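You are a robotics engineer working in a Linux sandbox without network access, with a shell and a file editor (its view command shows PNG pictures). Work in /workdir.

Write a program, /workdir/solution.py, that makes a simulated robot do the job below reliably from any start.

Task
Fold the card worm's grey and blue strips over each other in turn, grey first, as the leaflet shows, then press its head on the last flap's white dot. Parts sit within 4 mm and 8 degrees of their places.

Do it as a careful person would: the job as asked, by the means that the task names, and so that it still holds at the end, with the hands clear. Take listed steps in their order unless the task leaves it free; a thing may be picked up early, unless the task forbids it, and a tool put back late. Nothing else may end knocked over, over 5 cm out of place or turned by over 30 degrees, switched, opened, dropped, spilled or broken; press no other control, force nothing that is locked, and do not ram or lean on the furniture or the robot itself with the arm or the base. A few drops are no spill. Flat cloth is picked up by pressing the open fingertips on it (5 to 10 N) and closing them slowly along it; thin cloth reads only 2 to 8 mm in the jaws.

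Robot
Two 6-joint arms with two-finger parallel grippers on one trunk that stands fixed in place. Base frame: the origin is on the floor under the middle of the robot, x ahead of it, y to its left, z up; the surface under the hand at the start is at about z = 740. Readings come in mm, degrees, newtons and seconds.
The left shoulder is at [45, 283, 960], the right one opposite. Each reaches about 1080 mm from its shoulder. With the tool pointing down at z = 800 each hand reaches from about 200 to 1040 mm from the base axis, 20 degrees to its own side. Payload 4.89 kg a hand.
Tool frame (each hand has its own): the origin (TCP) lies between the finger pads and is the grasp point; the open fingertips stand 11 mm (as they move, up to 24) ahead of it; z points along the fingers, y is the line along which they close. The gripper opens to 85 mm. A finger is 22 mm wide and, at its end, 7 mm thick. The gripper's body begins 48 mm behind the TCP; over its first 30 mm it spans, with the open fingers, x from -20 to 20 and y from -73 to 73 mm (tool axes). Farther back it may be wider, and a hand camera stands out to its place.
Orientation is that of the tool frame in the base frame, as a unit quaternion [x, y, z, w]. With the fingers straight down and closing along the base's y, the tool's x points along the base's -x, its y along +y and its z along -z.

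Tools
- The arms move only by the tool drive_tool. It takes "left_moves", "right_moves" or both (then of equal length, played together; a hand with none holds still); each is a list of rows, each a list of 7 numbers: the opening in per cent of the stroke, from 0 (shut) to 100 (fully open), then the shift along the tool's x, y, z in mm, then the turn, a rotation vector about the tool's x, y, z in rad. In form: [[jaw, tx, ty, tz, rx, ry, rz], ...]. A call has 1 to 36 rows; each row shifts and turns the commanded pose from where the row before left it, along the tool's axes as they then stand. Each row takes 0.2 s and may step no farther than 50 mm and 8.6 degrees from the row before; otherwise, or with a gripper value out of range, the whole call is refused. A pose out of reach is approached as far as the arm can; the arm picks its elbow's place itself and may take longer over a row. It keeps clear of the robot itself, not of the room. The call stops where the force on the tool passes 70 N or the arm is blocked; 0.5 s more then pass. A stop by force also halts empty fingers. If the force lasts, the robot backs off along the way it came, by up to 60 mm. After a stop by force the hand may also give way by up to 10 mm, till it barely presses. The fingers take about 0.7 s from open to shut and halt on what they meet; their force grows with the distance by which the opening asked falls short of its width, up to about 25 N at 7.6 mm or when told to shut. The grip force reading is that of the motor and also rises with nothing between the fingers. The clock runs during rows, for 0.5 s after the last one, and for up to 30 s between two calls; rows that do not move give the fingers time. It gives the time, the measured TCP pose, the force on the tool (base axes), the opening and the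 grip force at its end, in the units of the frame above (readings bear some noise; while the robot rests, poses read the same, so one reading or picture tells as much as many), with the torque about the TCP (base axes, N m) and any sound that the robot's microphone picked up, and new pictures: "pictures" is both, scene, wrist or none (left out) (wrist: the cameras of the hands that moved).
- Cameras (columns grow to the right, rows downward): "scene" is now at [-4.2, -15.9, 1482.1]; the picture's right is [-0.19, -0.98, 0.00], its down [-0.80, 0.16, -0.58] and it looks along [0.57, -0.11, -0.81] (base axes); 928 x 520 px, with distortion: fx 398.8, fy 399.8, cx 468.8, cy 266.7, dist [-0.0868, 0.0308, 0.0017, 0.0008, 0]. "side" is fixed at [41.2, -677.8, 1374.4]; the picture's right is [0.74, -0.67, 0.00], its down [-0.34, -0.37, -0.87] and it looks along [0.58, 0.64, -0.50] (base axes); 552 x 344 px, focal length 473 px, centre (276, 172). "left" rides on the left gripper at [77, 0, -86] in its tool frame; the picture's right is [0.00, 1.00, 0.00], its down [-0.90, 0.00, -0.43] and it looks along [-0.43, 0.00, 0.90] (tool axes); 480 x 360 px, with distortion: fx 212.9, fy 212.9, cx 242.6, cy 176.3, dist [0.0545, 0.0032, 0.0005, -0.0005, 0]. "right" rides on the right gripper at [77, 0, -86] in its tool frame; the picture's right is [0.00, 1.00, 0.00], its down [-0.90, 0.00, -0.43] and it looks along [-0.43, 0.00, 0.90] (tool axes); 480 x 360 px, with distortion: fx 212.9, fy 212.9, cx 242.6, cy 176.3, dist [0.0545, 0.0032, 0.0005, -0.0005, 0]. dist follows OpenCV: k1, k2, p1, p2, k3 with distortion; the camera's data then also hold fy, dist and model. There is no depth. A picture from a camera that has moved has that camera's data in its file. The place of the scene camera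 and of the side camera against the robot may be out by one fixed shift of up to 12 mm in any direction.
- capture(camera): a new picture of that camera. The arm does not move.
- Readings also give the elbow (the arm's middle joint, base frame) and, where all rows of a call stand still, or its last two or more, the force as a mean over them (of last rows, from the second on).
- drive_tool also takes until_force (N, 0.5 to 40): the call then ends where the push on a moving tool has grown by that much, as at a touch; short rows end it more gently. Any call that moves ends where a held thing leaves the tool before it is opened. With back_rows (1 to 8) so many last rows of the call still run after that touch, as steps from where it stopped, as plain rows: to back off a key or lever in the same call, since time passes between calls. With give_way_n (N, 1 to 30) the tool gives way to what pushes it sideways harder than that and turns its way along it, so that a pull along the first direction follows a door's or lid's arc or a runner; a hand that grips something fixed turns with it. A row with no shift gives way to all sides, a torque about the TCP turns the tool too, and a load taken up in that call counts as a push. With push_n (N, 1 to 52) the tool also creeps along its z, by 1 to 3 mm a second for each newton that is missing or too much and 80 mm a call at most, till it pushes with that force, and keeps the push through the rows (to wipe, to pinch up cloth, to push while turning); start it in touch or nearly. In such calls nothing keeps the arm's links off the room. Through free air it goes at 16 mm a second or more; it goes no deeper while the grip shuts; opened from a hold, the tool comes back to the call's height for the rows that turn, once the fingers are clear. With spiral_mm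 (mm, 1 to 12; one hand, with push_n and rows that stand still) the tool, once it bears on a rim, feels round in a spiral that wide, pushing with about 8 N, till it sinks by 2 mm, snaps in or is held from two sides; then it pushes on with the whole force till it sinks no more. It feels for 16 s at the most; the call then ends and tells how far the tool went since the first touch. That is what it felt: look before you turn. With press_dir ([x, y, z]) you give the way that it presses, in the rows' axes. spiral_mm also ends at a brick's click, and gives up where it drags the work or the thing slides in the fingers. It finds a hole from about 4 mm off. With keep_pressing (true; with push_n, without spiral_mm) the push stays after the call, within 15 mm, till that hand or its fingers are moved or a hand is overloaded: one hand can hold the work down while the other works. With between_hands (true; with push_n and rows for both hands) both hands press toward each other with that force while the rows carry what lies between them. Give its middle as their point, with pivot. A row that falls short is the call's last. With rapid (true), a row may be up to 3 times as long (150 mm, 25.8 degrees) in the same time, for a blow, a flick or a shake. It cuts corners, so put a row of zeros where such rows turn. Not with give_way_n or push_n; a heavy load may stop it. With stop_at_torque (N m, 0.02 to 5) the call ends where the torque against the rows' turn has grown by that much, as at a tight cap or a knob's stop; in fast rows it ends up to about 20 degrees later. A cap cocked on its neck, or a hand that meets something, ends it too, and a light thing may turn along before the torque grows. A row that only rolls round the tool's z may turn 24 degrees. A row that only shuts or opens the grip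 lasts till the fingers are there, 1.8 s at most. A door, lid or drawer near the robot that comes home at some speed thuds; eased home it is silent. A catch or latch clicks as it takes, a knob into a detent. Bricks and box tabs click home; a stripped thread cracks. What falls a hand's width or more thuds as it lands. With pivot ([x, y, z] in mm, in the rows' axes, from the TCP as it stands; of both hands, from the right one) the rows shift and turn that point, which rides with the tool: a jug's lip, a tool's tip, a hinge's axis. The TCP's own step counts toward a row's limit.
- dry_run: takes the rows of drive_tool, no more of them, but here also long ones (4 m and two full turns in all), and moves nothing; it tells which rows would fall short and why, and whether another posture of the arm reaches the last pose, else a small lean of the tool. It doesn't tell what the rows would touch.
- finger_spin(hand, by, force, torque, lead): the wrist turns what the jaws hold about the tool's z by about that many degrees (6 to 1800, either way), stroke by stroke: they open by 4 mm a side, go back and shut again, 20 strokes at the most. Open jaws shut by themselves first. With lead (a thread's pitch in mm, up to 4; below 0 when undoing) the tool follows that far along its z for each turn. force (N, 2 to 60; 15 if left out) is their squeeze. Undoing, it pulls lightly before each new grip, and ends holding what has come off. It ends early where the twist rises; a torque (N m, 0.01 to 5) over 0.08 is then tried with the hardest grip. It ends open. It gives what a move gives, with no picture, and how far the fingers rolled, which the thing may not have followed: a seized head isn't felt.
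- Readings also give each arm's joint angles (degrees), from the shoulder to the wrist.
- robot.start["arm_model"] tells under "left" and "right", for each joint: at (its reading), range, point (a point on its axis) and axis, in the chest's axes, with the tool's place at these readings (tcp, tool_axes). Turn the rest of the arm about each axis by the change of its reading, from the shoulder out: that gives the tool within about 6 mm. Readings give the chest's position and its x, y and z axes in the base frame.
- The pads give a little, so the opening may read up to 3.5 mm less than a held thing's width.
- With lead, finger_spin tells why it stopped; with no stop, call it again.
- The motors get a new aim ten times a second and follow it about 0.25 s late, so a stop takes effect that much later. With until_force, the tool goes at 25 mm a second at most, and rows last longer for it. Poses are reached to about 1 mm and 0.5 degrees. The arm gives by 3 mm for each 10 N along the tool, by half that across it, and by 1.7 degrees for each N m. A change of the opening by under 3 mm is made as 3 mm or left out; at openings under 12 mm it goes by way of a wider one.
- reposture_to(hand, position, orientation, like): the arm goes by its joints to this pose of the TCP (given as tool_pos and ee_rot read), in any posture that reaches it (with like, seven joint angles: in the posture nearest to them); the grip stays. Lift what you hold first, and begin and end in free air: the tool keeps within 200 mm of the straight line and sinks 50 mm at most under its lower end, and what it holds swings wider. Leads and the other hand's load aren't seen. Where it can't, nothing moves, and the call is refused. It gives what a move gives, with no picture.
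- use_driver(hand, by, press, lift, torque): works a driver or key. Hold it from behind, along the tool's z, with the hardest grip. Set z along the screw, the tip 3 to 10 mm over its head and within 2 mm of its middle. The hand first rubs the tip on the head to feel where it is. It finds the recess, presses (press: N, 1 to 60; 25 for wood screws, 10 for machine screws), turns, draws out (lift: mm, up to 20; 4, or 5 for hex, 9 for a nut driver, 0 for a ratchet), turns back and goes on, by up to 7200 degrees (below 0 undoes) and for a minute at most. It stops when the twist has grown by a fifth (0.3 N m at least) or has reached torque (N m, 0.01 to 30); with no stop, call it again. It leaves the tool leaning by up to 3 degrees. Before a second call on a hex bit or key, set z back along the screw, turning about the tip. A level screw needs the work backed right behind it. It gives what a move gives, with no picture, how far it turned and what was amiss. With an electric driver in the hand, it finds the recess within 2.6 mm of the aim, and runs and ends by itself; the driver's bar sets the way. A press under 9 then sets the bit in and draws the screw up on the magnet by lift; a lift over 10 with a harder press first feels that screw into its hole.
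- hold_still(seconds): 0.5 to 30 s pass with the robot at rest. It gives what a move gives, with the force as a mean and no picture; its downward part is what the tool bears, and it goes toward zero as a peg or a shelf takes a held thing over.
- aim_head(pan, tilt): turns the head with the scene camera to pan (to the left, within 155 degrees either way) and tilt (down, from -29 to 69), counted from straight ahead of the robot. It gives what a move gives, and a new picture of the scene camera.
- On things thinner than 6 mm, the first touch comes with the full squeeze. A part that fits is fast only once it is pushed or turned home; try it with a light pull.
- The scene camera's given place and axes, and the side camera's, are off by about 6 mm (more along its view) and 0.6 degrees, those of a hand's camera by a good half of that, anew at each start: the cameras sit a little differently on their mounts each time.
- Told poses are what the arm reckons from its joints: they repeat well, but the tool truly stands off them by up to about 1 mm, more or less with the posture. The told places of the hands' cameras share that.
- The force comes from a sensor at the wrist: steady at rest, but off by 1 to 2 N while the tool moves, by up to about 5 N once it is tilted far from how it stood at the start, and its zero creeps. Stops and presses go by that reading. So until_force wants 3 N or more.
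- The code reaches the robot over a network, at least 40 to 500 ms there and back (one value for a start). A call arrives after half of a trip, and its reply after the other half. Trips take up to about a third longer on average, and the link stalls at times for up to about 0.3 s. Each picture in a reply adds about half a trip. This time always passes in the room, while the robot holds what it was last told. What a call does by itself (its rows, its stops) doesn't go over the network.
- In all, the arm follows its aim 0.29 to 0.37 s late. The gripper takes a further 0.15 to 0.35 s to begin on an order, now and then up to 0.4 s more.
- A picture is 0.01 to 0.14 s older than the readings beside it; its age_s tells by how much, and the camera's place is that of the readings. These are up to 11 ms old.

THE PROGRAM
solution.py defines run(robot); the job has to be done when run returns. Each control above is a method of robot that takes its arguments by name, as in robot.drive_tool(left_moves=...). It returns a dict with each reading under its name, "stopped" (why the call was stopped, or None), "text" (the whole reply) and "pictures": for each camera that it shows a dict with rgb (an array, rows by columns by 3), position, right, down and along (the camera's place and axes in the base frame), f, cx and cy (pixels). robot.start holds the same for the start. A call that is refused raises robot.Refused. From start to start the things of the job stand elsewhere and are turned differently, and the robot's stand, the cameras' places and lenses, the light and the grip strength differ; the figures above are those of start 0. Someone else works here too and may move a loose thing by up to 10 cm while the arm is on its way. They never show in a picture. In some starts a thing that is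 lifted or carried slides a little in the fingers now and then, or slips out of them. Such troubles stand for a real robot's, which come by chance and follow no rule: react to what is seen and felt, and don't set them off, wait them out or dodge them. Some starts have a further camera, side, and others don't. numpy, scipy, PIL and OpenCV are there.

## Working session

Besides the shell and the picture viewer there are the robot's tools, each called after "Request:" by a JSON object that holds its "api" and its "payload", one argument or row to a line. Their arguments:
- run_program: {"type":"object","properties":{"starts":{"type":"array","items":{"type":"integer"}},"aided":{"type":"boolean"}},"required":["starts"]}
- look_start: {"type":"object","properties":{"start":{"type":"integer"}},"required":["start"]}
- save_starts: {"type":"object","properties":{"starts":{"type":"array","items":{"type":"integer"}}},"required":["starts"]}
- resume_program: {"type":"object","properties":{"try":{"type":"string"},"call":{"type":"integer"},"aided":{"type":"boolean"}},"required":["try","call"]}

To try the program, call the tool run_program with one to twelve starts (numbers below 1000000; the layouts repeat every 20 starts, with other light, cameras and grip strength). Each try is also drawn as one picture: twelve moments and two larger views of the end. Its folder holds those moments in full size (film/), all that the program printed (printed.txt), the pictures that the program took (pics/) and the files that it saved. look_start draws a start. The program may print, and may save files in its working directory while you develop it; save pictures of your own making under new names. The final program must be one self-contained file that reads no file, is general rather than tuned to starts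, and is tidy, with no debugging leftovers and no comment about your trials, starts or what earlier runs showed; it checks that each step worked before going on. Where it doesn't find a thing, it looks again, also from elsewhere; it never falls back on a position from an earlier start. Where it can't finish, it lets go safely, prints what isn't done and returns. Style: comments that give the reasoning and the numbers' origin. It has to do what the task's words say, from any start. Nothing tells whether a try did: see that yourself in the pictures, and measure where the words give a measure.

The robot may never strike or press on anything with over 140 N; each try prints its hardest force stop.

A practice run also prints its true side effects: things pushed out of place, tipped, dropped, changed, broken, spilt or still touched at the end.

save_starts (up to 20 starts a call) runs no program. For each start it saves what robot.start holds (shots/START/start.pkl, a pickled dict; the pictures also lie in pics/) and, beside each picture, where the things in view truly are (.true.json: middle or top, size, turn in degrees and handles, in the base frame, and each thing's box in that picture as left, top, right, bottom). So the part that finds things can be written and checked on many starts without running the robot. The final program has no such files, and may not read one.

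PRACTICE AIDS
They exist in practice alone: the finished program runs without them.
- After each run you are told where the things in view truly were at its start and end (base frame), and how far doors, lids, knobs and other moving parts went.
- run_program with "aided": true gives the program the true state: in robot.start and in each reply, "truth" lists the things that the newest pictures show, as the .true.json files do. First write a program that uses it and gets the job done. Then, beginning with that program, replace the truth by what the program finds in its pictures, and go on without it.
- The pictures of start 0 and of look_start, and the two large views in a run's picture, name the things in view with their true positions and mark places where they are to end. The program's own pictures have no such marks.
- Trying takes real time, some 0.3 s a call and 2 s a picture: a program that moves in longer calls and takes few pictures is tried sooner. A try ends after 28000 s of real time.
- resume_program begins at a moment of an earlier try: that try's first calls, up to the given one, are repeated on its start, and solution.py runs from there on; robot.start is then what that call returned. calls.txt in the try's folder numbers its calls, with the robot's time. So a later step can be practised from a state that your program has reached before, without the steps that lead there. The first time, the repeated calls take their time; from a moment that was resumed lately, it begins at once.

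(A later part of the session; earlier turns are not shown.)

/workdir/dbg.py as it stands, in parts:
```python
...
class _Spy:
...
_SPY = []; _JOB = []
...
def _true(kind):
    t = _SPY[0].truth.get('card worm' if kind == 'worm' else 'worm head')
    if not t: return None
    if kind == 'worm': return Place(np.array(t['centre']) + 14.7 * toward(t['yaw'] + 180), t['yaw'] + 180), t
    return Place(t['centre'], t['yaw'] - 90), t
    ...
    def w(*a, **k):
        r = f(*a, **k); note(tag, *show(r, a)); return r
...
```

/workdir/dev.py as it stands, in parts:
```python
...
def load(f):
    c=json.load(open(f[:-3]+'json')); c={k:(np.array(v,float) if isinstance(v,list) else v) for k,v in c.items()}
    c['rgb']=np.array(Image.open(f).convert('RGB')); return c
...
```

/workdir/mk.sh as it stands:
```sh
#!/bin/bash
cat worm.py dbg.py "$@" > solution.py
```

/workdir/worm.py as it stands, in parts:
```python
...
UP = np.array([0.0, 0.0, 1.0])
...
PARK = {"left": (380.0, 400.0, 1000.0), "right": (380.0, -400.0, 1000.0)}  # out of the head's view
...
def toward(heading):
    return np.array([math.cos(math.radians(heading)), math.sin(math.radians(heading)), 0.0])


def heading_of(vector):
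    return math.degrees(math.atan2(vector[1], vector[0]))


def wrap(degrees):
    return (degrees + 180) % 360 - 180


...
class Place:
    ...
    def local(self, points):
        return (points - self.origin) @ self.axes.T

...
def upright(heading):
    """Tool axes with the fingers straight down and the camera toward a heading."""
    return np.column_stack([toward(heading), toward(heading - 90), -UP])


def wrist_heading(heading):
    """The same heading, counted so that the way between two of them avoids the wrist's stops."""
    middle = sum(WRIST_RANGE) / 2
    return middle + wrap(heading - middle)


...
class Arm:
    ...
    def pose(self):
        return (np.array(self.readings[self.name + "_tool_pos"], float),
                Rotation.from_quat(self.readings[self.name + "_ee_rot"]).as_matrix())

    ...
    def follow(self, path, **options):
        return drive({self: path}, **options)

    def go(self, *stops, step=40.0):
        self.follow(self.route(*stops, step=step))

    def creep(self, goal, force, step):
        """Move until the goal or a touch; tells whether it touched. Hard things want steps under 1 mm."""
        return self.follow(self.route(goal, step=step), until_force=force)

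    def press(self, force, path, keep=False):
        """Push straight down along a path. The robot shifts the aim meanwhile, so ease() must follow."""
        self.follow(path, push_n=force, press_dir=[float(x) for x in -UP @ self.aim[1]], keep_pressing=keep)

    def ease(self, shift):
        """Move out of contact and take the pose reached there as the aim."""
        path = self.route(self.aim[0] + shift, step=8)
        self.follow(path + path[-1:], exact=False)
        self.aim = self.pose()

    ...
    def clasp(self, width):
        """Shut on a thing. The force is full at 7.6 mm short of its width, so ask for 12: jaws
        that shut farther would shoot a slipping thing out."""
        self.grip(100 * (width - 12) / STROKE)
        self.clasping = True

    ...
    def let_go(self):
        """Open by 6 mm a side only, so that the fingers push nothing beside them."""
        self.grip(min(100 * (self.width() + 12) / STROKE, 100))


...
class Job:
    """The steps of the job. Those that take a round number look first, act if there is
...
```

```bash
cd /workdir && for d in runs/027* runs/028* runs/029* runs/030* runs/031* runs/032* runs/033*; do echo == $d; tail -n 40 $d/printed.txt | cut -c1-150; done
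```

```text
== runs/027_start18
t: 594.3
left_tool_pos: [420.8, -25.6, 870.8]
left_ee_rot: [0.338, 0.857, -0.363, -0.143]
left_ft_force: [0.7, -0.3, -2.6]
left_mean force: [0.65, -0.33, -2.47]
left_ft_torque: [-0.14, 0.3, -0.11]
left_grip_width: 0.0
left_finger_force: 35.0
left_joint angles: [20.1, 25.2, 0.0, 107.9, 111.3, 48.6, -31.3]
left_elbow: [227.9, 351.2, 1345.2]
right_tool_pos: [342.8, -13.0, 804.6]
right_ee_rot: [0.338, 0.855, 0.365, 0.146]
right_ft_force: [0.4, 0.3, 12.9]
right_mean force: [0.02, 0.27, 12.84]
right_still pressing with: 14
right_ft_torque: [-0.05, 0.05, 0.08]
right_grip_width: 0.0
right_finger_force: 32.1
right_joint angles: [35.3, 39.2, 0.0, 147.2, 232.1, 81.9, 81.9]
right_elbow: [274.8, -259.0, 1290.0]
left joints allow a turn about the tool's z of: [140.0, -200.0]
chest position: [-0.2, -0.2, 959.8]
chest axes: [[1.0, 0.0, 0.0001], [0.0, 1.0, 0.0], [-0.0001, 0.0, 1.0]]
head pan, tilt: [0.1, 60.0]
stops so far: 1, the hardest at 70 N
== runs/028_start18
['left_tool_pos: [421.2, -25.4, 870.0]', 'left_ft_force: [0.6, -0.4, -2.3]', 'left_grip_width: 85.3', 'left_finger_force: 0.1', 'right_tool_pos: [342.
None ['left_tool_pos: [420.8, -25.9, 870.8]', 'left_ft_force: [0.7, -0.3, -2.6]', 'left_mean force: [0.65, -0.33, -2.47]', 'left_grip_width: 0.0', 'le
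== runs/029_start18
None ['left_tool_pos: [417.5, 52.2, 880.0]', 'left_ft_force: [0.2, -0.2, -1.1]', 'left_finger_force: 34.2', 'right_tool_pos: [334.9, -20.1, 840.0]', '
== runs/030_start18
None []
== runs/031_start18
stopped in row 16 (right hand): the force on the tool passed its limit at 70 N (the readings are from after the stop); the commanded pose is now the m
== runs/032_start18
start no 0 head [ 0.9 -0.3] 0 [791.0, 837.0] 178 179
{'name': 'worm head', 'centre': [371.0, 0.0, 814.0], 'size': [42.0, 42.0, 46.0], 'yaw': -44.0, 'tilt': 0, 'foot_top_z': [791.0, 837.0]}
F5.9 T3.0 off(0, 0) z813.0 no 0 head [0.2 0.4] 0 [800.0, 847.0] 176 167
F5.6 T3.0 off(0, 0) z812.8 no 0 head [0.2 0.4] 0 [800.0, 847.0] 176 167
F2.7 T0.5 off(0, 0) z812.9 no 0 head [0.2 0.4] 0 [800.0, 847.0] 176 167
F3.3 T0.5 off(0, 0) z813.2 STUCK 6 head [ 3.7 -0.3] 0 [800.0, 846.0] 176 172
     after 14 N no 0 head [0.9 1.1] 0 [800.0, 847.0] 176 167
F5.6 T0.5 off(0, 0) z813.0 STUCK 6 head [4.4 0.4] 0 [800.0, 847.0] 176 172
     after 14 N no 0 head [ 0.9 -0.3] 0 [799.0, 846.0] 176 168
F8.3 T0.5 off(0, 0) z812.8 no 0 head [0.2 0.4] 0 [799.0, 846.0] 176 168
F8.3 T3.0 off(0, 0) z813.1 no 0 head [ 0.1 -1. ] 0 [799.0, 846.0] 176 168
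F5.5 T6.0 off(0, 0) z812.9 no 0 head [ 0.9 -0.3] 0 [799.0, 846.0] 176 168
F8.4 T1.0 off(0, 0) z813.0 no 0 head [ 0.9 -0.3] 0 [798.0, 845.0] 176 169
F13.4 T1.0 off(0, 0) z812.9 no 0 head [0.9 1.1] 0 [798.0, 845.0] 176 170
F6.0 T1.0 off(3, 0) z813.3 no 0 head [-1.3 -0.9] 0 [798.0, 845.0] 176 169
F5.5 T1.0 off(-3, 0) z813.2 STUCK 5 head [4.4 1.8] 0 [798.0, 845.0] 176 173
     after 14 N no 0 head [2.3 2.5] 0 [798.0, 845.0] 176 170
F5.7 T1.0 off(0, 3) z813.3 no 0 head [ 2.2 -1.7] 0 [797.0, 844.0] 176 171
F5.9 T1.0 off(0, -3) z813.3 STUCK 4 head [0.9 1.1] 0 [797.0, 844.0] 176 174
     after 14 N no 0 head [-2.6  1.9] 0 [797.0, 844.0] 176 170
F5.3 T1.0 off(0, 0) z813.3 STUCK 4 head [ 3. -1.] 0 [797.0, 844.0] 176 175
     after 14 N no 0 head [ 0.1 -1. ] 1 [796.0, 843.0] 177 172
F5.5 T1.0 off(0, 0) z813.4 STUCK 4 head [ 3. -1.] 0 [797.0, 843.0] 176 175
     after 14 N no 0 head [ 0.1 -1. ] 1 [796.0, 843.0] 177 172
== runs/033_start18
STUCK 2.8
   still stuck after 14
STUCK 1.9 3.6
no    push 3 2.9
STUCK 3.2
no    2.3 3.1
no    push 4 5.4
STUCK 3.6
no    2.9 2.5 3.2 2.6 5.5
STUCK push 5 4.9
no    1.9 2.0 2.7
STUCK 1.6 1.6 1.6 4.1
no    push 3 3.7
STUCK 2.5 2.5 2.5 2.6 4.4
no    1.4 1.3 3.3
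STUCK push 4 5.3
no    2.8 3.0 3.1 5.2
STUCK 2.8 2.8 2.9 2.9 5.9
STUCK push 5 3.5
STUCK 2.9
STUCK 2.1 3.6
STUCK push 3 3.1
STUCK 2.4 2.4 3.7
no    2.8 2.9 3.0
STUCK push 4 3.4
STUCK 2.8 3.6
no    2.8 2.8 2.9 2.9 2.9 5.5
STUCK push 5 3.7
STUCK 1.4 1.4 1.4 3.1
STUCK 3.1
no    push 3 3.6
```

```bash
cd /workdir && python3 - <<'E'
import pickle
L=pickle.load(open('runs/045_start24/log.pkl','rb'))
for t in L[-1][3].values(): print(t)
E
cat f4.py
```

```text
{'name': 'card worm', 'centre': [267.0, 2.0, 762.0], 'size': [137.0, 92.0, 26.0], 'yaw': -44.0, 'tilt': 0, 'foot_top_z': [749.0, 774.0]}
{'name': 'worm head', 'centre': [256.0, 13.0, 810.0], 'size': [42.0, 42.0, 46.0], 'yaw': -45.0, 'tilt': 1, 'foot_top_z': [787.0, 834.0]}
{'name': 'blue tape gun', 'centre': [564.0, 277.0, 769.0], 'size': [307.0, 125.0, 58.0], 'yaw': 5.0, 'tilt': 0, 'foot_top_z': [740.0, 798.0], 'handles': [[472.0, 252.0, 769.0]]}
{'name': 'concertina leaflet', 'centre': [651.0, -89.0, 882.0], 'size': [420.0, 193.0, 265.0], 'yaw': -93.0, 'tilt': 0, 'foot_top_z': [749.0, 1014.0]}
{'name': 'card worm last grey flap', 'centre': [249.0, 19.0, 786.0], 'handles': [[227.0, 31.0, 786.0]], 'moves': 'turns', 'axis': [0.7, 0.71, 0.0], 'pivot': [272.0, -4.0, 785.0], 'now': -181.4, 'shut_open': [-180.0, 0.0]}
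{'name': 'card worm third grey flap', 'centre': [256.0, 12.0, 783.0], 'moves': 'turns', 'axis': [0.7, 0.71, 0.0], 'pivot': [240.0, 28.0, 781.0], 'now': 180.8, 'shut_open': [180.0, 0.0]}
{'name': 'card worm second grey flap', 'centre': [256.0, 12.0, 779.0], 'moves': 'turns', 'axis': [0.7, 0.71, 0.0], 'pivot': [272.0, -4.0, 777.0], 'now': -180.7, 'shut_open': [-180.0, 0.0]}
{'name': 'card worm first blue flap', 'centre': [256.0, 12.0, 777.0], 'moves': 'turns', 'axis': [-0.71, 0.7, 0.0], 'pivot': [240.0, -4.0, 776.0], 'now': 180.7, 'shut_open': [180.0, 0.0]}
{'name': 'concertina project board', 'centre': [492.0, -81.0, 744.0], 'size': [440.0, 530.0, 9.0], 'yaw': -93.0, 'tilt': 0, 'foot_top_z': [740.0, 749.0]}
{'name': 'card worm second blue flap', 'centre': [256.0, 12.0, 781.0], 'moves': 'turns', 'axis': [-0.71, 0.7, 0.0], 'pivot': [272.0, 28.0, 779.0], 'now': -181.3, 'shut_open': [-180.0, 0.0]}
{'name': 'card worm first grey flap', 'centre': [256.0, 12.0, 775.0], 'moves': 'turns', 'axis': [0.7, 0.71, 0.0], 'pivot': [240.0, 28.0, 775.0], 'now': 180.7, 'shut_open': [180.0, 0.0]}
{'name': 'card worm third blue flap', 'centre': [265.0, 21.0, 785.0], 'handles': [[279.0, 45.0, 785.0]], 'moves': 'turns', 'axis': [-0.71, 0.7, 0.0], 'pivot': [240.0, -4.0, 783.0], 'now': 180.7, 'shut_open': [180.0, 0.0]}
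{'name': 'brown carton right top flap', 'centre': [630.0, 485.0, 745.0], 'handles': [[665.0, 485.0, 745.0]], 'moves': 'turns', 'axis': [0.0, -1.0, 0.03], 'pivot': [587.0, 485.0, 745.0], 'now': -0.0, 'shut_open': [90.0, 0.0]}
{'name': 'brown carton right wall', 'centre': [540.0, 485.0, 745.0], 'moves': 'turns', 'axis': [-1.0, 0.0, 0.0], 'pivot': [540.0, 570.0, 743.0], 'now': 2.0, 'shut_open': [90.0, 0.0]}
{'name': 'brown carton right bottom flap', 'centre': [450.0, 485.0, 745.0], 'handles': [[415.0, 512.0, 744.0]], 'moves': 'turns', 'axis': [0.0, 1.0, -0.03], 'pivot': [493.0, 485.0, 745.0], 'now': -0.0, 'shut_open': [90.0, 0.0]}
{'name': 'brown carton back bottom flap', 'centre': [446.0, 520.0, 752.0], 'handles': [[411.0, 481.0, 752.0]], 'moves': 'turns', 'axis': [0.0, -1.0, 0.0], 'pivot': [489.0, 520.0, 752.0], 'now': 0.0, 'shut_open': [90.0, 0.0]}
{'name': 'brown carton back wall', 'centre': [540.0, 520.0, 752.0], 'moves': 'turns', 'axis': [-1.0, 0.0, 0.0], 'pivot': [540.0, 400.0, 750.0], 'now': 178.0, 'shut_open': [90.0, 0.0]}
{'name': 'brown carton back top flap', 'centre': [634.0, 520.0, 752.0], 'handles': [[669.0, 520.0, 752.0]], 'moves': 'turns', 'axis': [0.0, 1.0, 0.0], 'pivot': [591.0, 520.0, 752.0], 'now': 0.0, 'shut_open': [90.0, 0.0]}
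{'name': 'brown carton front bottom flap', 'centre': [446.0, 690.0, 742.0], 'handles': [[411.0, 729.0, 742.0]], 'moves': 'turns', 'axis': [0.0, 1.0, 0.0], 'pivot': [489.0, 690.0, 742.0], 'now': 0.0, 'shut_open': [90.0, 0.0]}
{'name': 'brown carton left bottom flap', 'centre': [450.0, 725.0, 749.0], 'handles': [[415.0, 698.0, 750.0]], 'moves': 'turns', 'axis': [0.0, -1.0, 0.03], 'pivot': [493.0, 725.0, 749.0], 'now': 0.0, 'shut_open': [90.0, 0.0]}
{'name': 'brown carton left wall', 'centre': [540.0, 725.0, 749.0], 'moves': 'turns', 'axis': [-1.0, 0.0, 0.0], 'pivot': [540.0, 640.0, 750.0], 'now': 2.0, 'shut_open': [90.0, 0.0]}

def MAIN(robot):
    job = Job(robot); job.done = 7
    try: job.insist(job.set_head, 10)
    except GiveUp as e: print('GIVEUP', job.done, e)
    job.park()
```

```bash
cd /workdir
cat > g1.py <<'E'

SAVE = False
def MAIN(robot):
    job = Job(robot); arm = job.right; arm.jaw = 100 * 30 / 85; arm.clasping = True
    robot.capture(camera='scene'); W, _ = _true('worm')
    home, axes = arm.pose(); home = home.copy()
    def mean(t=1):
        r = robot.hold_still(seconds=t); job.readings.update(r); return np.array(r['right_mean force'])
    def lifted(ax):
        arm.ease(12 * UP); f = mean(); robot.capture(camera='scene'); w = _true('worm')[1]
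        return w['tilt'] > 1, f[2]
    def down(ax):
        arm.go((home + 5 * UP, ax), step=5); z = mean()[2]; arm.creep(home + 0.3 * UP, 3, 0.7); return z
    def push(F, ax, rows=15):
        z = down(ax); arm.press(F, [arm.aim] * rows); f = mean(); s, fz = lifted(ax)
        return s, '%s F%.1f(%.1f) up%.1f' % ('STUCK' if s else 'no', f[2] - z, F, fz - z)
    arm.ease(6 * UP)
    for F, tv, tu in PLAN:
        ax = (Rotation.from_rotvec(math.radians(tv) * W.axes[1]) * Rotation.from_rotvec(math.radians(tu) * W.axes[0])).as_matrix() @ axes
        s, line = push(F, ax); line = 'tilt %g %g: %s' % (tv, tu, line)
        for B in (14, 20, 30, 14, 20):
            if not s: break
            s, more = push(B, ax); line += ' | ' + more
        print(line)
        if s: break
    arm.go((home + 1 * UP, axes), step=3); arm.let_go(); arm.ease(70 * UP)
PLAN = [(4.5, 0, 0), (4, 0, 0), (5, 0, 0), (3.5, 0, 0), (4.5, 1, 0), (4.5, -1, 0), (4.5, 0, 1), (4.5, 0, -1), (4.5, 2, 0), (4.5, -2, 0), (4.5, 0, 2), (4.5, 0, -2),
        (8, 0, 0), (8, 1, 0), (8, -1, 0), (8, 0, 1), (8, 0, -1), (8, 2, 0), (8, -2, 0), (14, 0, 0), (14, 1, 0), (14, -1, 0), (14, 2, 0), (14, -2, 0), (20, 0, 0), (20, 1, 0), (20, -1, 0)]
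E
./mk.sh g1.py; sed -n 314,318p runs/045_start22/calls.txt | cut -c1-150
```

```text
314 682.4 s capture
315 684.6 s drive_tool
316 689.0 s drive_tool
317 692.8 s drive_tool
318 694.5 s hold_still
```

Request:
{"api": "resume_program", "payload": {
  "try": "045_start22",
  "call": 316,
  "aided": true
}}

```text
start 22: the program ran to its end; ended at 1130 s after 246 calls; force stops 0; side effects: none; picture: runs/046_start22/film.png
truly, at the start (base frame, mm): card worm middle [491.0, -73.0, 762.0], turned -94.0 degrees; worm head middle [389.0, 83.0, 772.0], turned 31.0 degrees; concertina leaflet middle [691.0, 22.0, 882.0], turned -89.0 degrees; card worm last grey flap middle [506.0, 131.0, 766.0], turned to -0.0 degrees (shut -180.0, open 0.0); blue tape gun middle [614.0, 377.0, 769.0], turned 5.0 degrees; card worm third grey flap middle [502.0, 76.0, 769.0], turned to -0.0 degrees (shut 180.0, open 0.0); card worm second grey flap middle [499.0, 32.0, 771.0], turned to -0.7 degrees (shut -180.0, open 0.0); concertina project board middle [532.0, 19.0, 744.0], turned -89.0 degrees; card worm first grey flap middle [495.0, -13.0, 773.0], turned to -2.2 degrees (shut 180.0, open 0.0); card worm first blue flap middle [447.0, -55.0, 773.0], turned to -0.6 degrees (shut 180.0, open 0.0); card worm second blue flap middle [402.0, -52.0, 773.0], turned to -0.0 degrees (shut -180.0, open 0.0)
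truly, at the end (base frame, mm): card worm middle [443.0, -8.0, 762.0], turned -46.0 degrees; worm head middle [427.0, 0.0, 810.0], turned -45.0 degrees; card worm last grey flap middle [426.0, 10.0, 786.0], turned to -181.4 degrees (shut -180.0, open 0.0); card worm third grey flap middle [433.0, 3.0, 783.0], turned to 180.8 degrees (shut 180.0, open 0.0); card worm third blue flap middle [442.0, 12.0, 785.0], turned to 180.7 degrees (shut 180.0, open 0.0); card worm second blue flap middle [433.0, 3.0, 781.0], turned to -181.3 degrees (shut -180.0, open 0.0); card worm second grey flap middle [433.0, 3.0, 779.0], turned to -180.7 degrees (shut -180.0, open 0.0); card worm first blue flap middle [433.0, 3.0, 777.0], turned to 180.7 degrees (shut 180.0, open 0.0); card worm first grey flap middle [433.0, 3.0, 775.0], turned to 180.7 degrees (shut 180.0, open 0.0); concertina project board middle [533.0, 19.0, 744.0], turned -89.0 degrees; concertina leaflet middle [691.0, 22.0, 882.0], turned -89.0 degrees; brown carton right bottom flap middle [500.0, 585.0, 745.0], turned to -0.0 degrees (shut 90.0, open 0.0); blue tape gun middle [614.0, 377.0, 769.0], turned 5.0 degrees; brown carton back bottom flap middle [496.0, 620.0, 752.0], turned to 0.0 degrees (shut 90.0, open 0.0); brown carton right wall middle [590.0, 585.0, 745.0], turned to 2.0 degrees (shut 90.0, open 0.0); brown carton back wall middle [590.0, 620.0, 752.0], turned to 178.0 degrees (shut 90.0, open 0.0)
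truly, parts that move: card worm last grey flap turns from -180 (shut) to 0 (open) degrees: -0 at the start, -181.9 to 0.3 on the way, -181.4 at the end; card worm third grey flap turns from 180 (shut) to 0 (open) degrees: -0 at the start, -1 to 181.4 on the way, 180.8 at the end; card worm second grey flap turns from -180 (shut) to 0 (open) degrees: -0.7 at the start, -181.1 to 1.8 on the way, -180.7 at the end; card worm first grey flap turns from 180 (shut) to 0 (open) degrees: -2.2 at the start, -2.2 to 184 on the way, 180.7 at the end; card worm first blue flap turns from 180 (shut) to 0 (open) degrees: -0.6 at the start, -0.7 to 181 on the way, 180.7 at the end; card worm second blue flap turns from -180 (shut) to 0 (open) degrees: -0 at the start, -181.8 to 0.6 on the way, -181.3 at the end; brown carton right bottom flap turns from 90 (shut) to 0 (open) degrees: -0 at the start, -0 to -0 on the way, -0 at the end; brown carton back bottom flap turns from 90 (shut) to 0 (open) degrees: 0 at the start, 0 to 0 on the way, 0 at the end
tilt 0 0: no F5.4(4.5) up-0.0
tilt 0 0: no F5.4(4.0) up-0.1
tilt 0 0: no F5.5(5.0) up-0.4
tilt 0 0: no F3.4(3.5) up-0.5
tilt 1 0: no F3.1(4.5) up-0.5
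tilt -1 0: no F3.2(4.5) up-0.6
tilt 0 1: no F3.3(4.5) up-0.5
tilt 0 -1: no F3.6(4.5) up-0.1
tilt 2 0: no F3.3(4.5) up-0.5
tilt -2 0: no F3.6(4.5) up-0.2
tilt 0 2: no F3.6(4.5) up-0.4
tilt 0 -2: no F5.6(4.5) up-0.3
tilt 0 0: no F7.3(8.0) up-0.4
tilt 1 0: STUCK F8.2(8.0) up-0.5 | no F14.0(14.0) up0.5
tilt -1 0: no F8.3(8.0) up-0.1
tilt 0 1: no F7.8(8.0) up-0.5
tilt 0 -1: no F8.1(8.0) up-0.4
tilt 2 0: STUCK F7.5(8.0) up-1.1 | no F12.7(14.0) up-0.5
tilt -2 0: STUCK F8.1(8.0) up-1.4 | no F13.2(14.0) up-0.7
tilt 0 0: no F13.2(14.0) up-0.2
tilt 1 0: no F13.2(14.0) up0.1
tilt -1 0: no F12.4(14.0) up-0.3
tilt 2 0: no F13.1(14.0) up-0.4
tilt -2 0: no F13.7(14.0) up-0.9
tilt 0 0: no F19.7(20.0) up0.7
tilt 1 0: no F20.0(20.0) up-0.1
tilt -1 0: no F20.5(20.0) up-0.0
END 181 181 181 181 181 181 181 head [2.2 6. ] z [787.0, 834.0] yaw 1.0 tilt 1
```

```bash
cd /workdir && cat > g2.py <<'E'

SAVE = False
def MAIN(robot):
    job = Job(robot); arm = job.right; arm.jaw = 100 * 30 / 85; arm.clasping = True
    home, axes = arm.pose(); home = home.copy()
    at = lambda dz: (home + dz * UP, axes)
    def mean(t=0.5):
        r = robot.hold_still(seconds=t); job.readings.update(r); return np.array(r['right_mean force'])
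    def play(zs): arm.follow([at(z) for z in zs], exact=False)
    def stuck():
        robot.capture(camera='scene'); return _true('worm')[1]['tilt'] > 1
    play([3, 3]); zero = mean(2)[2]
    levels = []
    for z in np.arange(1, -5.1, -0.25):
        play([z, z, z, z]); levels.append((z, job.readings['right_mean force'][2] - zero, job.readings['right_tool_pos'][2]))
    print(' '.join('%.2f:%.1f' % l[:2] for l in levels))
    play([0, 6, 12]); print('after ramp', stuck())
    def level(F):
        f = min((l[1] for l in levels), key=lambda x: abs(x - F)); zs = [l[0] for l in levels if abs(l[1] - f) < 0.7]
        return float(np.median(zs))
    def reset():
        for i in range(4):
            play([6, 2, 0, -3, -6 - i] + [-6 - i] * 5 + [0, 6, 12])
            if not stuck(): return i
        print('cannot break'); raise SystemExit
    if stuck(): reset()
    for F in (3.3, 5.5, 8, 10.5):
        line = 'F %.1f z %.2f:' % (F, level(F))
        for n in (1, 2, 3, 4, 6, 10, 16, 26):
            play([6, 3, 2, 2, 2] + [level(F)] * n + [2, 2, 6, 12]); s = stuck()
            line += ' %d%s' % (n, 'Y' if s else '-')
            if s: line += '*' * reset()
        print(line)
    arm.go(at(1), step=3); arm.let_go(); arm.ease(70 * UP)
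E
./mk.sh g2.py
```

```text
(no output)
```

Request:
{"api": "resume_program", "payload": {
  "try": "045_start22",
  "call": 316,
  "aided": true
}}

```text
start 22: the program ran to its end; ended at 896 s after 98 calls; force stops 0; side effects: none; picture: runs/047_start22/film.png
truly, at the start (base frame, mm): card worm middle [491.0, -73.0, 762.0], turned -94.0 degrees; worm head middle [389.0, 83.0, 772.0], turned 31.0 degrees; concertina leaflet middle [691.0, 22.0, 882.0], turned -89.0 degrees; card worm last grey flap middle [506.0, 131.0, 766.0], turned to -0.0 degrees (shut -180.0, open 0.0); blue tape gun middle [614.0, 377.0, 769.0], turned 5.0 degrees; card worm third grey flap middle [502.0, 76.0, 769.0], turned to -0.0 degrees (shut 180.0, open 0.0); card worm second grey flap middle [499.0, 32.0, 771.0], turned to -0.7 degrees (shut -180.0, open 0.0); concertina project board middle [532.0, 19.0, 744.0], turned -89.0 degrees; card worm first grey flap middle [495.0, -13.0, 773.0], turned to -2.2 degrees (shut 180.0, open 0.0); card worm first blue flap middle [447.0, -55.0, 773.0], turned to -0.6 degrees (shut 180.0, open 0.0); card worm second blue flap middle [402.0, -52.0, 773.0], turned to -0.0 degrees (shut -180.0, open 0.0)
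truly, at the end (base frame, mm): card worm middle [439.0, -11.0, 762.0], turned -45.0 degrees; worm head middle [427.0, -1.0, 810.0], turned -45.0 degrees; card worm last grey flap middle [421.0, 6.0, 786.0], turned to -181.4 degrees (shut -180.0, open 0.0); card worm third blue flap middle [437.0, 8.0, 785.0], turned to 180.7 degrees (shut 180.0, open 0.0); card worm second blue flap middle [428.0, -1.0, 781.0], turned to -181.3 degrees (shut -180.0, open 0.0); card worm first blue flap middle [428.0, -1.0, 777.0], turned to 180.7 degrees (shut 180.0, open 0.0); concertina project board middle [533.0, 19.0, 744.0], turned -89.0 degrees; concertina leaflet middle [691.0, 22.0, 882.0], turned -89.0 degrees; brown carton right bottom flap middle [500.0, 585.0, 745.0], turned to -0.0 degrees (shut 90.0, open 0.0); blue tape gun middle [614.0, 377.0, 769.0], turned 5.0 degrees; brown carton back bottom flap middle [496.0, 620.0, 752.0], turned to 0.0 degrees (shut 90.0, open 0.0); brown carton right wall middle [590.0, 585.0, 745.0], turned to 2.0 degrees (shut 90.0, open 0.0); brown carton back wall middle [590.0, 620.0, 752.0], turned to 178.0 degrees (shut 90.0, open 0.0)
truly, parts that move: card worm last grey flap turns from -180 (shut) to 0 (open) degrees: -0 at the start, -181.6 to -0 on the way, -181.4 at the end; card worm third grey flap turns from 180 (shut) to 0 (open) degrees: -0 at the start, -0 to 181.1 on the way, 180.8 at the end; card worm second grey flap turns from -180 (shut) to 0 (open) degrees: -0.7 at the start, -0.7 to -0.7 on the way, -0.7 at the end; card worm first grey flap turns from 180 (shut) to 0 (open) degrees: -2.2 at the start, -2.2 to 180.7 on the way, 180.7 at the end; card worm first blue flap turns from 180 (shut) to 0 (open) degrees: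 -0.6 at the start, -0.6 to 180.8 on the way, 180.7 at the end; card worm second blue flap turns from -180 (shut) to 0 (open) degrees: -0 at the start, -181.4 to -0 on the way, -181.3 at the end; card worm third blue flap turns from 180 (shut) to 0 (open) degrees: 180.4 at the start, 176.2 to 180.7 on the way, 180.7 at the end; brown carton right bottom flap turns from 90 (shut) to 0 (open) degrees: -0 at the start, -0 to -0 on the way, -0 at the end
1.00:0.1 0.75:0.1 0.50:0.1 0.25:0.1 0.00:0.6 -0.25:0.5 -0.50:0.5 -0.75:0.5 -1.00:2.2 -1.25:2.8 -1.50:2.9 -1.75:3.0 -2.00:3.0 -2.25:3.0 -2.50:5.6 -2.75:5.6 -3.00:5.6 -3.25:5.6 -3.50:5.6 -3.75:5.6 -4.00:8.1 -4.25:8.2 -4.50:8.1 -4.75:8.1 -5.00:8.1
after ramp False
F 3.3 z -1.75: 1- 2- 3- 4- 6- 10- 16- 26-
F 5.5 z -3.12: 1- 2- 3- 4- 6- 10- 16- 26-
F 8.0 z -4.50: 1- 2- 3- 4- 6- 10- 16- 26-
F 10.5 z -4.50: 1- 2- 3- 4- 6- 10- 16- 26-
END 181 181 999 181 181 181 181 head [0.9 1.4] z [787.0, 834.0] yaw 0.0 tilt 1
```

```bash
cd /workdir && cat > g3.py <<'E'

SAVE = False
def MAIN(robot):
    job = Job(robot); arm = job.right; arm.jaw = 100 * 30 / 85; arm.clasping = True
    robot.capture(camera='scene'); W, _ = _true('worm')
    home, axes = arm.pose(); home = home.copy()
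    foot = home - 24.5 * UP
    def at(dz, tv=0, tu=0):
        R = (Rotation.from_rotvec(math.radians(tv) * W.axes[1]) * Rotation.from_rotvec(math.radians(tu) * W.axes[0])).as_matrix()
        return (foot + dz * UP + R @ (24.5 * UP), R @ axes)
    def play(zs, *t): arm.follow([at(z, *t) for z in zs], exact=False)
    def stuck():
        robot.capture(camera='scene'); return _true('worm')[1]['tilt'] > 1
    def reset(*t):
        for i in range(5):
            play([6, 2, 0, -3, -6 - i] + [-6 - i] * 5 + [0, 6, 12], *t)
            if not stuck(): return i
        print('cannot break'); raise SystemExit
    print('tool x', heading_of(axes[:, 0]), 'u', W.heading, 'tool z in worm', np.degrees(W.axes @ axes[:, 2])[:2])
    for tv in (-3, -1.5, 0, 1.5, 3):
        line = 'tv %4.1f:' % tv
        for tu in (-3, -1.5, 0, 1.5, 3):
            play([6, 3, 2, 2, 0, -1.5] + [-2.7] * 8, tv, tu); f = job.readings['right_mean force'][2]; tq = job.readings['right_ft_torque']
            play([2, 2, 6, 12], tv, tu); s = stuck()
            line += '  %s F%.1f' % ('Y' if s else '-', f)
            if s: line += '*' * reset(tv, tu)
        print(line)
    arm.go(at(1), step=3); arm.let_go(); arm.ease(70 * UP)
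E
./mk.sh g3.py
```

```text
(no output)
```

Request:
{"api": "resume_program", "payload": {
  "try": "045_start22",
  "call": 316,
  "aided": true
}}

```text
start 22: the program ran to its end; ended at 867 s after 94 calls; force stops 0; side effects: none; picture: runs/048_start22/film.png
truly, at the start (base frame, mm): card worm middle [491.0, -73.0, 762.0], turned -94.0 degrees; worm head middle [389.0, 83.0, 772.0], turned 31.0 degrees; concertina leaflet middle [691.0, 22.0, 882.0], turned -89.0 degrees; card worm last grey flap middle [506.0, 131.0, 766.0], turned to -0.0 degrees (shut -180.0, open 0.0); blue tape gun middle [614.0, 377.0, 769.0], turned 5.0 degrees; card worm third grey flap middle [502.0, 76.0, 769.0], turned to -0.0 degrees (shut 180.0, open 0.0); card worm second grey flap middle [499.0, 32.0, 771.0], turned to -0.7 degrees (shut -180.0, open 0.0); concertina project board middle [532.0, 19.0, 744.0], turned -89.0 degrees; card worm first grey flap middle [495.0, -13.0, 773.0], turned to -2.2 degrees (shut 180.0, open 0.0); card worm first blue flap middle [447.0, -55.0, 773.0], turned to -0.6 degrees (shut 180.0, open 0.0); card worm second blue flap middle [402.0, -52.0, 773.0], turned to -0.0 degrees (shut -180.0, open 0.0)
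truly, at the end (base frame, mm): card worm middle [440.0, -14.0, 762.0], turned -46.0 degrees; worm head middle [426.0, -2.0, 810.0], turned -45.0 degrees; card worm last grey flap middle [423.0, 4.0, 786.0], turned to -181.4 degrees (shut -180.0, open 0.0); card worm third blue flap middle [439.0, 6.0, 785.0], turned to 180.7 degrees (shut 180.0, open 0.0); card worm second blue flap middle [430.0, -3.0, 781.0], turned to -181.3 degrees (shut -180.0, open 0.0); card worm first blue flap middle [430.0, -3.0, 777.0], turned to 180.7 degrees (shut 180.0, open 0.0); concertina project board middle [533.0, 19.0, 744.0], turned -89.0 degrees; concertina leaflet middle [691.0, 22.0, 882.0], turned -89.0 degrees; brown carton right bottom flap middle [500.0, 585.0, 745.0], turned to -0.0 degrees (shut 90.0, open 0.0); blue tape gun middle [614.0, 377.0, 769.0], turned 5.0 degrees; brown carton back bottom flap middle [496.0, 620.0, 752.0], turned to 0.0 degrees (shut 90.0, open 0.0); brown carton right wall middle [590.0, 585.0, 745.0], turned to 2.0 degrees (shut 90.0, open 0.0); brown carton back wall middle [590.0, 620.0, 752.0], turned to 178.0 degrees (shut 90.0, open 0.0); brown carton right top flap middle [680.0, 585.0, 745.0], turned to -0.0 degrees (shut 90.0, open 0.0)
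truly, parts that move: card worm last grey flap turns from -180 (shut) to 0 (open) degrees: -0 at the start, -181.8 to -0 on the way, -181.4 at the end; card worm third grey flap turns from 180 (shut) to 0 (open) degrees: -0 at the start, -0 to 181.2 on the way, 180.8 at the end; card worm second grey flap turns from -180 (shut) to 0 (open) degrees: -0.7 at the start, -0.7 to -0.7 on the way, -0.7 at the end; card worm first grey flap turns from 180 (shut) to 0 (open) degrees: -2.2 at the start, -2.2 to 180.8 on the way, 180.7 at the end; card worm first blue flap turns from 180 (shut) to 0 (open) degrees: -0.6 at the start, -0.6 to 180.9 on the way, 180.7 at the end; card worm second blue flap turns from -180 (shut) to 0 (open) degrees: -0 at the start, -181.6 to -0 on the way, -181.3 at the end; card worm third blue flap turns from 180 (shut) to 0 (open) degrees: 180.4 at the start, 176.3 to 181 on the way, 180.7 at the end; brown carton right bottom flap turns from 90 (shut) to 0 (open) degrees: -0 at the start, -0 to -0 on the way, -0 at the end
tool x -179.42773733851297 u 134.0 tool z in worm [ 0.09010174 -0.40321074]
tv -3.0:  - F9.7  - F7.6  - F7.5  - F7.7  - F7.4
tv -1.5:  - F7.1  - F7.2  - F7.0  - F6.7  - F7.2
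tv  0.0:  Y F7.2  - F7.3  - F5.6  - F5.3  - F7.4
tv  1.5:  - F6.9  - F7.2  - F5.5  Y F7.3*  Y F8.0
tv  3.0:  Y F7.3  - F7.6  - F5.4  Y F6.7*  - F7.4
END 181 181 999 181 181 181 181 head [3.7 1.7] z [787.0, 834.0] yaw 1.0 tilt 1
```

```bash
cd /workdir && cat > g4.py <<'E'

SAVE = False
def MAIN(robot):
    job = Job(robot); arm = job.right; arm.jaw = 100 * 30 / 85; arm.clasping = True
    def truth():
        robot.capture(camera='scene'); return _true('worm'), _true('head')
    def say():
        (W, w), (H, h) = truth(); return '%s z%s t%s y%.0f' % (np.round(W.local(H.origin)[:2], 1), h['foot_top_z'][0], h['tilt'], wrap(H.heading - W.heading - 90))
    def mean(t=0.5):
        r = robot.hold_still(seconds=t); job.readings.update(r); return np.array(r['right_mean force'])
    axes = arm.pose()[1]; z0 = arm.pose()[0][2]
    def test():
        (W, w), (H, h) = truth(); p = np.array([*H.origin[:2], z0])
        arm.jaw = 63; arm.go((p + 45 * UP, axes)); arm.go(p, step=10); arm.clasp(42); arm.go(p + 12 * UP, step=6)
        s = truth()[0][1]['tilt'] > 1; out = 'Y' if s else '-'
        for i in range(6):
            if not s: break
            ax = Rotation.from_rotvec(math.radians(-i) * W.axes[1]).as_matrix() @ axes
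            arm.follow([(p + z * UP, ax) for z in [6, 2, 0, -3] + [-7 - i] * 6 + [0, 6, 12]], exact=False)
            s = truth()[0][1]['tilt'] > 1; out += '*' if s else ''
        if s: print('cannot break'); raise SystemExit
        W = truth()[0][0]; p = np.array([*W.origin[:2], z0]); arm.go((p + 12 * UP, axes), p + 0.7 * UP, step=3); arm.let_go(); arm.go(p + 50 * UP)
        return out
    arm.go(arm.aim[0] + 0.7 * UP); arm.let_go(); arm.go(arm.aim[0] + 50 * UP); print('released', say(), test())
    for F in (3, 5, 8, 12, 20, 3, 5, 8, 12, 20, 4, 6, 7, 10, 15, 30):
        (W, w), (H, h) = truth()
        ax = upright(wrist_heading(H.heading)); top = np.array([*H.origin[:2], 787 + 36.0])
        arm.jaw = 100
        over = lambda dz: (top + (11 + dz) * UP + 46 * ax[:, 1], ax)
        arm.go(over(30)); arm.go(over(12), step=6); t = arm.creep(over(-6)[0], 3, 0.7); zt = arm.pose()[0][2] - 11 - 787
        arm.press(F, [arm.aim] * 10); f = mean(1); arm.ease(25 * UP)
        print('F', F, 'touch', t, '%.1f' % zt, np.round(f, 1), say(), test())
E
./mk.sh g4.py
```

```text
(no output)
```

Request:
{"api": "resume_program", "payload": {
  "try": "045_start22",
  "call": 316,
  "aided": true
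}}

```text
start 22: the program ran to its end; ended at 1252 s after 357 calls; force stops 0; side effects: none; picture: runs/049_start22/film.png
truly, at the start (base frame, mm): card worm middle [491.0, -73.0, 762.0], turned -94.0 degrees; worm head middle [389.0, 83.0, 772.0], turned 31.0 degrees; concertina leaflet middle [691.0, 22.0, 882.0], turned -89.0 degrees; card worm last grey flap middle [506.0, 131.0, 766.0], turned to -0.0 degrees (shut -180.0, open 0.0); blue tape gun middle [614.0, 377.0, 769.0], turned 5.0 degrees; card worm third grey flap middle [502.0, 76.0, 769.0], turned to -0.0 degrees (shut 180.0, open 0.0); card worm second grey flap middle [499.0, 32.0, 771.0], turned to -0.7 degrees (shut -180.0, open 0.0); concertina project board middle [532.0, 19.0, 744.0], turned -89.0 degrees; card worm first grey flap middle [495.0, -13.0, 773.0], turned to -2.2 degrees (shut 180.0, open 0.0); card worm first blue flap middle [447.0, -55.0, 773.0], turned to -0.6 degrees (shut 180.0, open 0.0); card worm second blue flap middle [402.0, -52.0, 773.0], turned to -0.0 degrees (shut -180.0, open 0.0)
truly, at the end (base frame, mm): card worm middle [439.0, -11.0, 762.0], turned -46.0 degrees; worm head middle [429.0, 0.0, 810.0], turned -44.0 degrees; card worm last grey flap middle [422.0, 6.0, 786.0], turned to -181.4 degrees (shut -180.0, open 0.0); card worm third blue flap middle [438.0, 8.0, 785.0], turned to 180.7 degrees (shut 180.0, open 0.0); card worm second blue flap middle [429.0, 0.0, 781.0], turned to -181.3 degrees (shut -180.0, open 0.0); card worm first blue flap middle [429.0, 0.0, 777.0], turned to 180.7 degrees (shut 180.0, open 0.0); concertina project board middle [533.0, 19.0, 744.0], turned -89.0 degrees; concertina leaflet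 middle [691.0, 22.0, 882.0], turned -89.0 degrees; brown carton right bottom flap middle [500.0, 585.0, 745.0], turned to -0.0 degrees (shut 90.0, open 0.0); blue tape gun middle [614.0, 377.0, 769.0], turned 5.0 degrees; brown carton back bottom flap middle [496.0, 620.0, 752.0], turned to 0.0 degrees (shut 90.0, open 0.0); brown carton right wall middle [590.0, 585.0, 745.0], turned to 2.0 degrees (shut 90.0, open 0.0); brown carton back wall middle [590.0, 620.0, 752.0], turned to 178.0 degrees (shut 90.0, open 0.0); brown carton right top flap middle [680.0, 585.0, 745.0], turned to -0.0 degrees (shut 90.0, open 0.0)
truly, parts that move: card worm last grey flap turns from -180 (shut) to 0 (open) degrees: -0 at the start, -182 to -0 on the way, -181.4 at the end; card worm third grey flap turns from 180 (shut) to 0 (open) degrees: -0 at the start, -0 to 181.2 on the way, 180.8 at the end; card worm second grey flap turns from -180 (shut) to 0 (open) degrees: -0.7 at the start, -0.7 to -0.7 on the way, -0.7 at the end; card worm first grey flap turns from 180 (shut) to 0 (open) degrees: -2.2 at the start, -2.2 to 180.9 on the way, 180.7 at the end; card worm first blue flap turns from 180 (shut) to 0 (open) degrees: -0.6 at the start, -0.6 to 180.9 on the way, 180.7 at the end; card worm second blue flap turns from -180 (shut) to 0 (open) degrees: -0 at the start, -181.8 to -0 on the way, -181.3 at the end; card worm third blue flap turns from 180 (shut) to 0 (open) degrees: 180.4 at the start, 176.3 to 181 on the way, 180.7 at the end; brown carton right bottom flap turns from 90 (shut) to 0 (open) degrees: -0 at the start, -0 to -0 on the way, -0 at the end
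released [ 0.2 -0.4] z787.0 t1 y1 -
F 3 touch True 39.0 [-0.6  0.5  2.9] [0.9 0.3] z787.0 t1 y1 Y**
F 5 touch True 39.8 [-0.   0.1  4.9] [-0.6  0.2] z787.0 t1 y1 -
F 8 touch True 40.0 [ 0.6 -0.3  7.6] [-0.6  0.2] z787.0 t1 y1 Y*
F 12 touch True 39.2 [-2.4  0.7  9.9] [ 0.9 -1.1] z787.0 t1 y2 Y*
F 20 touch True 38.8 [-2.6 -2.  18.4] [ 0.2 -0.4] z787.0 t0 y1 Y*
F 3 touch True 39.0 [-0.2  0.6  0.6] [ 0.2 -0.4] z787.0 t0 y1 Y*
F 5 touch True 38.8 [-1.   0.7  3.2] [-1.3 -0.5] z787.0 t0 y1 Y*
F 8 touch True 39.0 [-2.4  0.6  6.4] [ 0.2 -0.4] z787.0 t1 y1 Y*
F 12 touch True 39.0 [-2.2  1.  10.6] [0.1 1. ] z787.0 t1 y1 Y*
F 20 touch True 39.1 [-1.1 -1.  18.8] [ 0.2 -0.4] z787.0 t1 y1 Y*
F 4 touch True 39.0 [-0.4  0.6  1.5] [0.9 0.3] z787.0 t1 y1 -
F 6 touch True 39.8 [-0.7  0.2  5.4] [-0.6  0.2] z787.0 t1 y2 Y*
F 7 touch True 33.1 [-0.9  1.7  6.2] [ 1.6 -0.4] z787.0 t1 y2 Y**
F 10 touch True 39.8 [-1.9 -0.7 10.3] [-1.3 -0.5] z787.0 t1 y2 Y
F 15 touch True 37.9 [-1.7 -1.5 14.1] [-0.5 -1.2] z787.0 t1 y2 -
F 30 touch True 39.9 [ 0.3 -5.  28.4] [ 0.2 -0.4] z787.0 t1 y2 Y*
END 181 181 999 181 181 181 181 head [ 0.2 -0.4] z [787.0, 834.0] yaw 2.0 tilt 1
```

```bash
cd /workdir
cat f5.py; ls shots | tr '\n' ' '; python3 - <<'E'
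import json,glob
for s in range(20):
    T={}
    for f in glob.glob(f'/workdir/shots/{s}/pics/*.true.json'):
        d=json.load(open(f)); 
        for t in (d if isinstance(d,list) else d.get('things',[])): T[t['name']]=t
    b=T.get('concertina project board'); h=T.get('worm head')
    print(s, 'board',b and b['centre'][:2], b and b['yaw'],'head',h and h['centre'][:2], [(n[:14],t['centre'][:2],t['foot_top_z'][1]) for n,t in T.items() if 'foot_top_z' in t and t['foot_top_z'][1]>800 and 'leaflet' not in n])
E
grep -n "short\|meet" runs/045_start26/printed.txt | head -5 | cut -c1-250
```

```text
def MAIN(robot):
    job = Job(robot); job.park(); arm = job.right; r = _SPY[0]._r
    arm.follow(arm.swing(np.array([450, -150, 900.]), 90))
    for x in (300, 330, 360, 390, 420, 500, 600):
        row = []
        for y in (-280, -200, -120, -40, 40, 120, 200):
            aim = arm.aim; T = upright(90) @ Rotation.from_euler('y', 65, degrees=True).as_matrix()
            rows = arm.rows([(np.array([x, y, 800.]), upright(90)), (np.array([x, y, 800.]), T), (np.array([x, y, 772.]), T), (np.array([x, y, 885.]), T)]); arm.aim = aim
            t = r.dry_run(right_moves=rows)['text']
            row.append('X' if 'short' in t or 'body' in t else '.')
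        print(x, *row)
    print(t[:200])
SAVE = False
0 1 10 11 12 13 14 15 16 17 18 19 2 3 4 5 6 7 8 9 0 board [585.0, -38.0] -91.0 head [450.0, -123.0] []
1 board [486.0, -11.0] -92.0 head [262.0, 20.0] []
2 board [532.0, 19.0] -89.0 head [389.0, 83.0] []
3 board [513.0, -31.0] -91.0 head [362.0, 19.0] []
4 board [492.0, -81.0] -93.0 head [305.0, -53.0] []
5 board [606.0, -102.0] -90.0 head [463.0, 8.0] []
6 board [482.0, 74.0] -87.0 head [422.0, -39.0] []
7 board [562.0, -75.0] -94.0 head [410.0, 91.0] []
8 board [469.0, -14.0] -90.0 head [321.0, 81.0] []
9 board [511.0, -29.0] -86.0 head [371.0, 79.0] []
10 board [487.0, 20.0] -92.0 head [334.0, 148.0] []
11 board [545.0, 38.0] -92.0 head [452.0, -76.0] []
12 board [632.0, -62.0] -91.0 head [477.0, 104.0] []
13 board [503.0, -67.0] -91.0 head [360.0, -152.0] []
14 board [480.0, -36.0] -92.0 head [263.0, 57.0] []
15 board [515.0, -24.0] -87.0 head [329.0, 123.0] []
16 board [581.0, -78.0] -93.0 head [417.0, 31.0] []
17 board [494.0, -69.0] -88.0 head [391.0, 57.0] []
18 board [475.0, -61.0] -91.0 head [264.0, 77.0] []
19 board [487.0, -32.0] -91.0 head [387.0, 101.0] []
1:300 653s ! right hand out of reach,approached as far as the arm can: row 24 (row 24: the arm would meet the other arm; short by 4.0 mm and 2.0 degrees)
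2:301 654s ! right hand out of reach,approached as far as the arm can: row 1 (row 1: the arm would meet the other arm; short by 20.0 mm and 0.0 degrees)
3:303 657s TROUBLE the right hand fell short of its aim
4:316 685s ! right hand out of reach,approached as far as the arm can: row 24 (row 24: the arm would meet the other arm; short by 6.0 mm and 3.0 degrees)
5:317 686s ! right hand out of reach,approached as far as the arm can: row 1 (row 1: the arm would meet the other arm; short by 15.0 mm and 0.0 degrees)
```

```bash
cd /workdir && cat > f6.py <<'E'

def MAIN(robot):
    job = Job(robot); arm = job.right; r = _SPY[0]._r
    for park in ((380, 400, 1000), (340, 560, 1000), (300, 650, 1000)):
        PARK['left'] = park; job.park(); print(park, job.readings['left_joint angles'], job.readings['left_elbow'])
        for x in (240, 330, 420, 600):
            row = []
            for y in (-380, -300, 140, 200, 260, 320, 380):
                aim = arm.aim; P = lambda h, z, off: (np.array([x, y, z]) - off * toward(h), upright(h))
                rows = arm.rows([P(270, 879., 45), P(270, 859., 45), P(180, 859., 0), P(90, 859., 45), P(90, 772., 0), P(180, 772., 0), P(270, 772., 0), P(350, 772., 0)]); arm.aim = aim
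                t = r.dry_run(right_moves=rows)['text']
                row.append('A' if 'other arm' in t else 'B' if 'body' in t else 'X' if 'short' in t else '.')
            print(x, *row)
SAVE = False
E
./mk.sh f6.py
```

```text
(no output)
```

Request:
{"api": "run_program", "payload": {
  "starts": [6]
}}

```text
start 6: the program ran to its end; ended at 10 s after 87 calls; force stops 0; side effects: none; picture: runs/050_start6/film.png
truly, at the start (base frame, mm): card worm middle [416.0, 91.0, 762.0], turned -59.0 degrees; worm head middle [422.0, -39.0, 772.0], turned 39.0 degrees; concertina leaflet middle [641.0, 83.0, 882.0], turned -87.0 degrees; blue tape gun middle [564.0, 427.0, 769.0], turned 5.0 degrees; card worm third grey flap middle [340.0, 220.0, 769.0], turned to -0.0 degrees (shut 180.0, open 0.0); card worm second grey flap middle [363.0, 181.0, 771.0], turned to -0.7 degrees (shut -180.0, open 0.0); card worm last grey flap middle [312.0, 267.0, 766.0], turned to -0.0 degrees (shut -180.0, open 0.0); card worm first grey flap middle [385.0, 142.0, 773.0], turned to -2.2 degrees (shut 180.0, open 0.0); concertina project board middle [482.0, 74.0, 744.0], turned -87.0 degrees
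truly, at the end (base frame, mm): card worm middle [416.0, 91.0, 762.0], turned -59.0 degrees; worm head middle [422.0, -39.0, 772.0], turned 39.0 degrees; brown carton back bottom flap middle [446.0, 670.0, 752.0], turned to 0.0 degrees (shut 90.0, open 0.0); brown carton right bottom flap middle [450.0, 635.0, 745.0], turned to -0.0 degrees (shut 90.0, open 0.0); brown carton back wall middle [540.0, 670.0, 752.0], turned to 178.0 degrees (shut 90.0, open 0.0); brown carton right wall middle [540.0, 635.0, 745.0], turned to 2.0 degrees (shut 90.0, open 0.0); brown carton left bottom flap middle [450.0, 875.0, 749.0], turned to 0.0 degrees (shut 90.0, open 0.0); brown carton left wall middle [540.0, 875.0, 749.0], turned to 2.0 degrees (shut 90.0, open 0.0); brown carton back top flap middle [634.0, 670.0, 752.0], turned to 0.0 degrees (shut 90.0, open 0.0); brown carton right top flap middle [630.0, 635.0, 745.0], turned to -0.0 degrees (shut 90.0, open 0.0); blue tape gun middle [564.0, 427.0, 769.0], turned 5.0 degrees; card worm last grey flap middle [312.0, 267.0, 766.0], turned to -0.0 degrees (shut -180.0, open 0.0)
truly, parts that move: card worm third grey flap turns from 180 (shut) to 0 (open) degrees: -0 at the start, -0 to -0 on the way, -0 at the end; card worm second grey flap turns from -180 (shut) to 0 (open) degrees: -0.7 at the start, -0.7 to -0.7 on the way, -0.7 at the end; card worm last grey flap turns from -180 (shut) to 0 (open) degrees: -0 at the start, -0 to -0 on the way, -0 at the end; card worm first grey flap turns from 180 (shut) to 0 (open) degrees: -2.2 at the start, -2.2 to -2.2 on the way, -2.2 at the end; brown carton right bottom flap turns from 90 (shut) to 0 (open) degrees: -0 at the start, -0 to -0 on the way, -0 at the end; brown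 carton back bottom flap turns from 90 (shut) to 0 (open) degrees: 0 at the start, 0 to 0 on the way, 0 at the end; brown carton right wall turns from 90 (shut) to 0 (open) degrees: 2 at the start, 2 to 2 on the way, 2 at the end; card worm first blue flap turns from 180 (shut) to 0 (open) degrees: -0.6 at the start, -0.6 to -0.6 on the way, -0.6 at the end
(380, 400, 1000) [-21.0, -26.2, 0.0, 130.8, 104.7, 90.0, -21.0] [-112.0, 346.0, 1341.0]
240 B B . A A A A
330 X . . . . A A
420 X . . . A A A
600 X . . . . X X
(340, 560, 1000) [-52.0, -27.8, 0.0, 131.6, 103.7, 89.9, -52.0] [-57.1, 259.7, 1335.9]
240 B B . A A A A
330 X . . . . A A
420 X . . . . . X
600 X . . . . X X
(300, 650, 1000) [-67.6, -24.0, 0.0, 129.7, 105.5, 89.9, -67.6] [0.1, 256.9, 1348.0]
240 B B . A A A A
330 X . . . . A A
420 X . . . . . X
600 X . . . . X X
```

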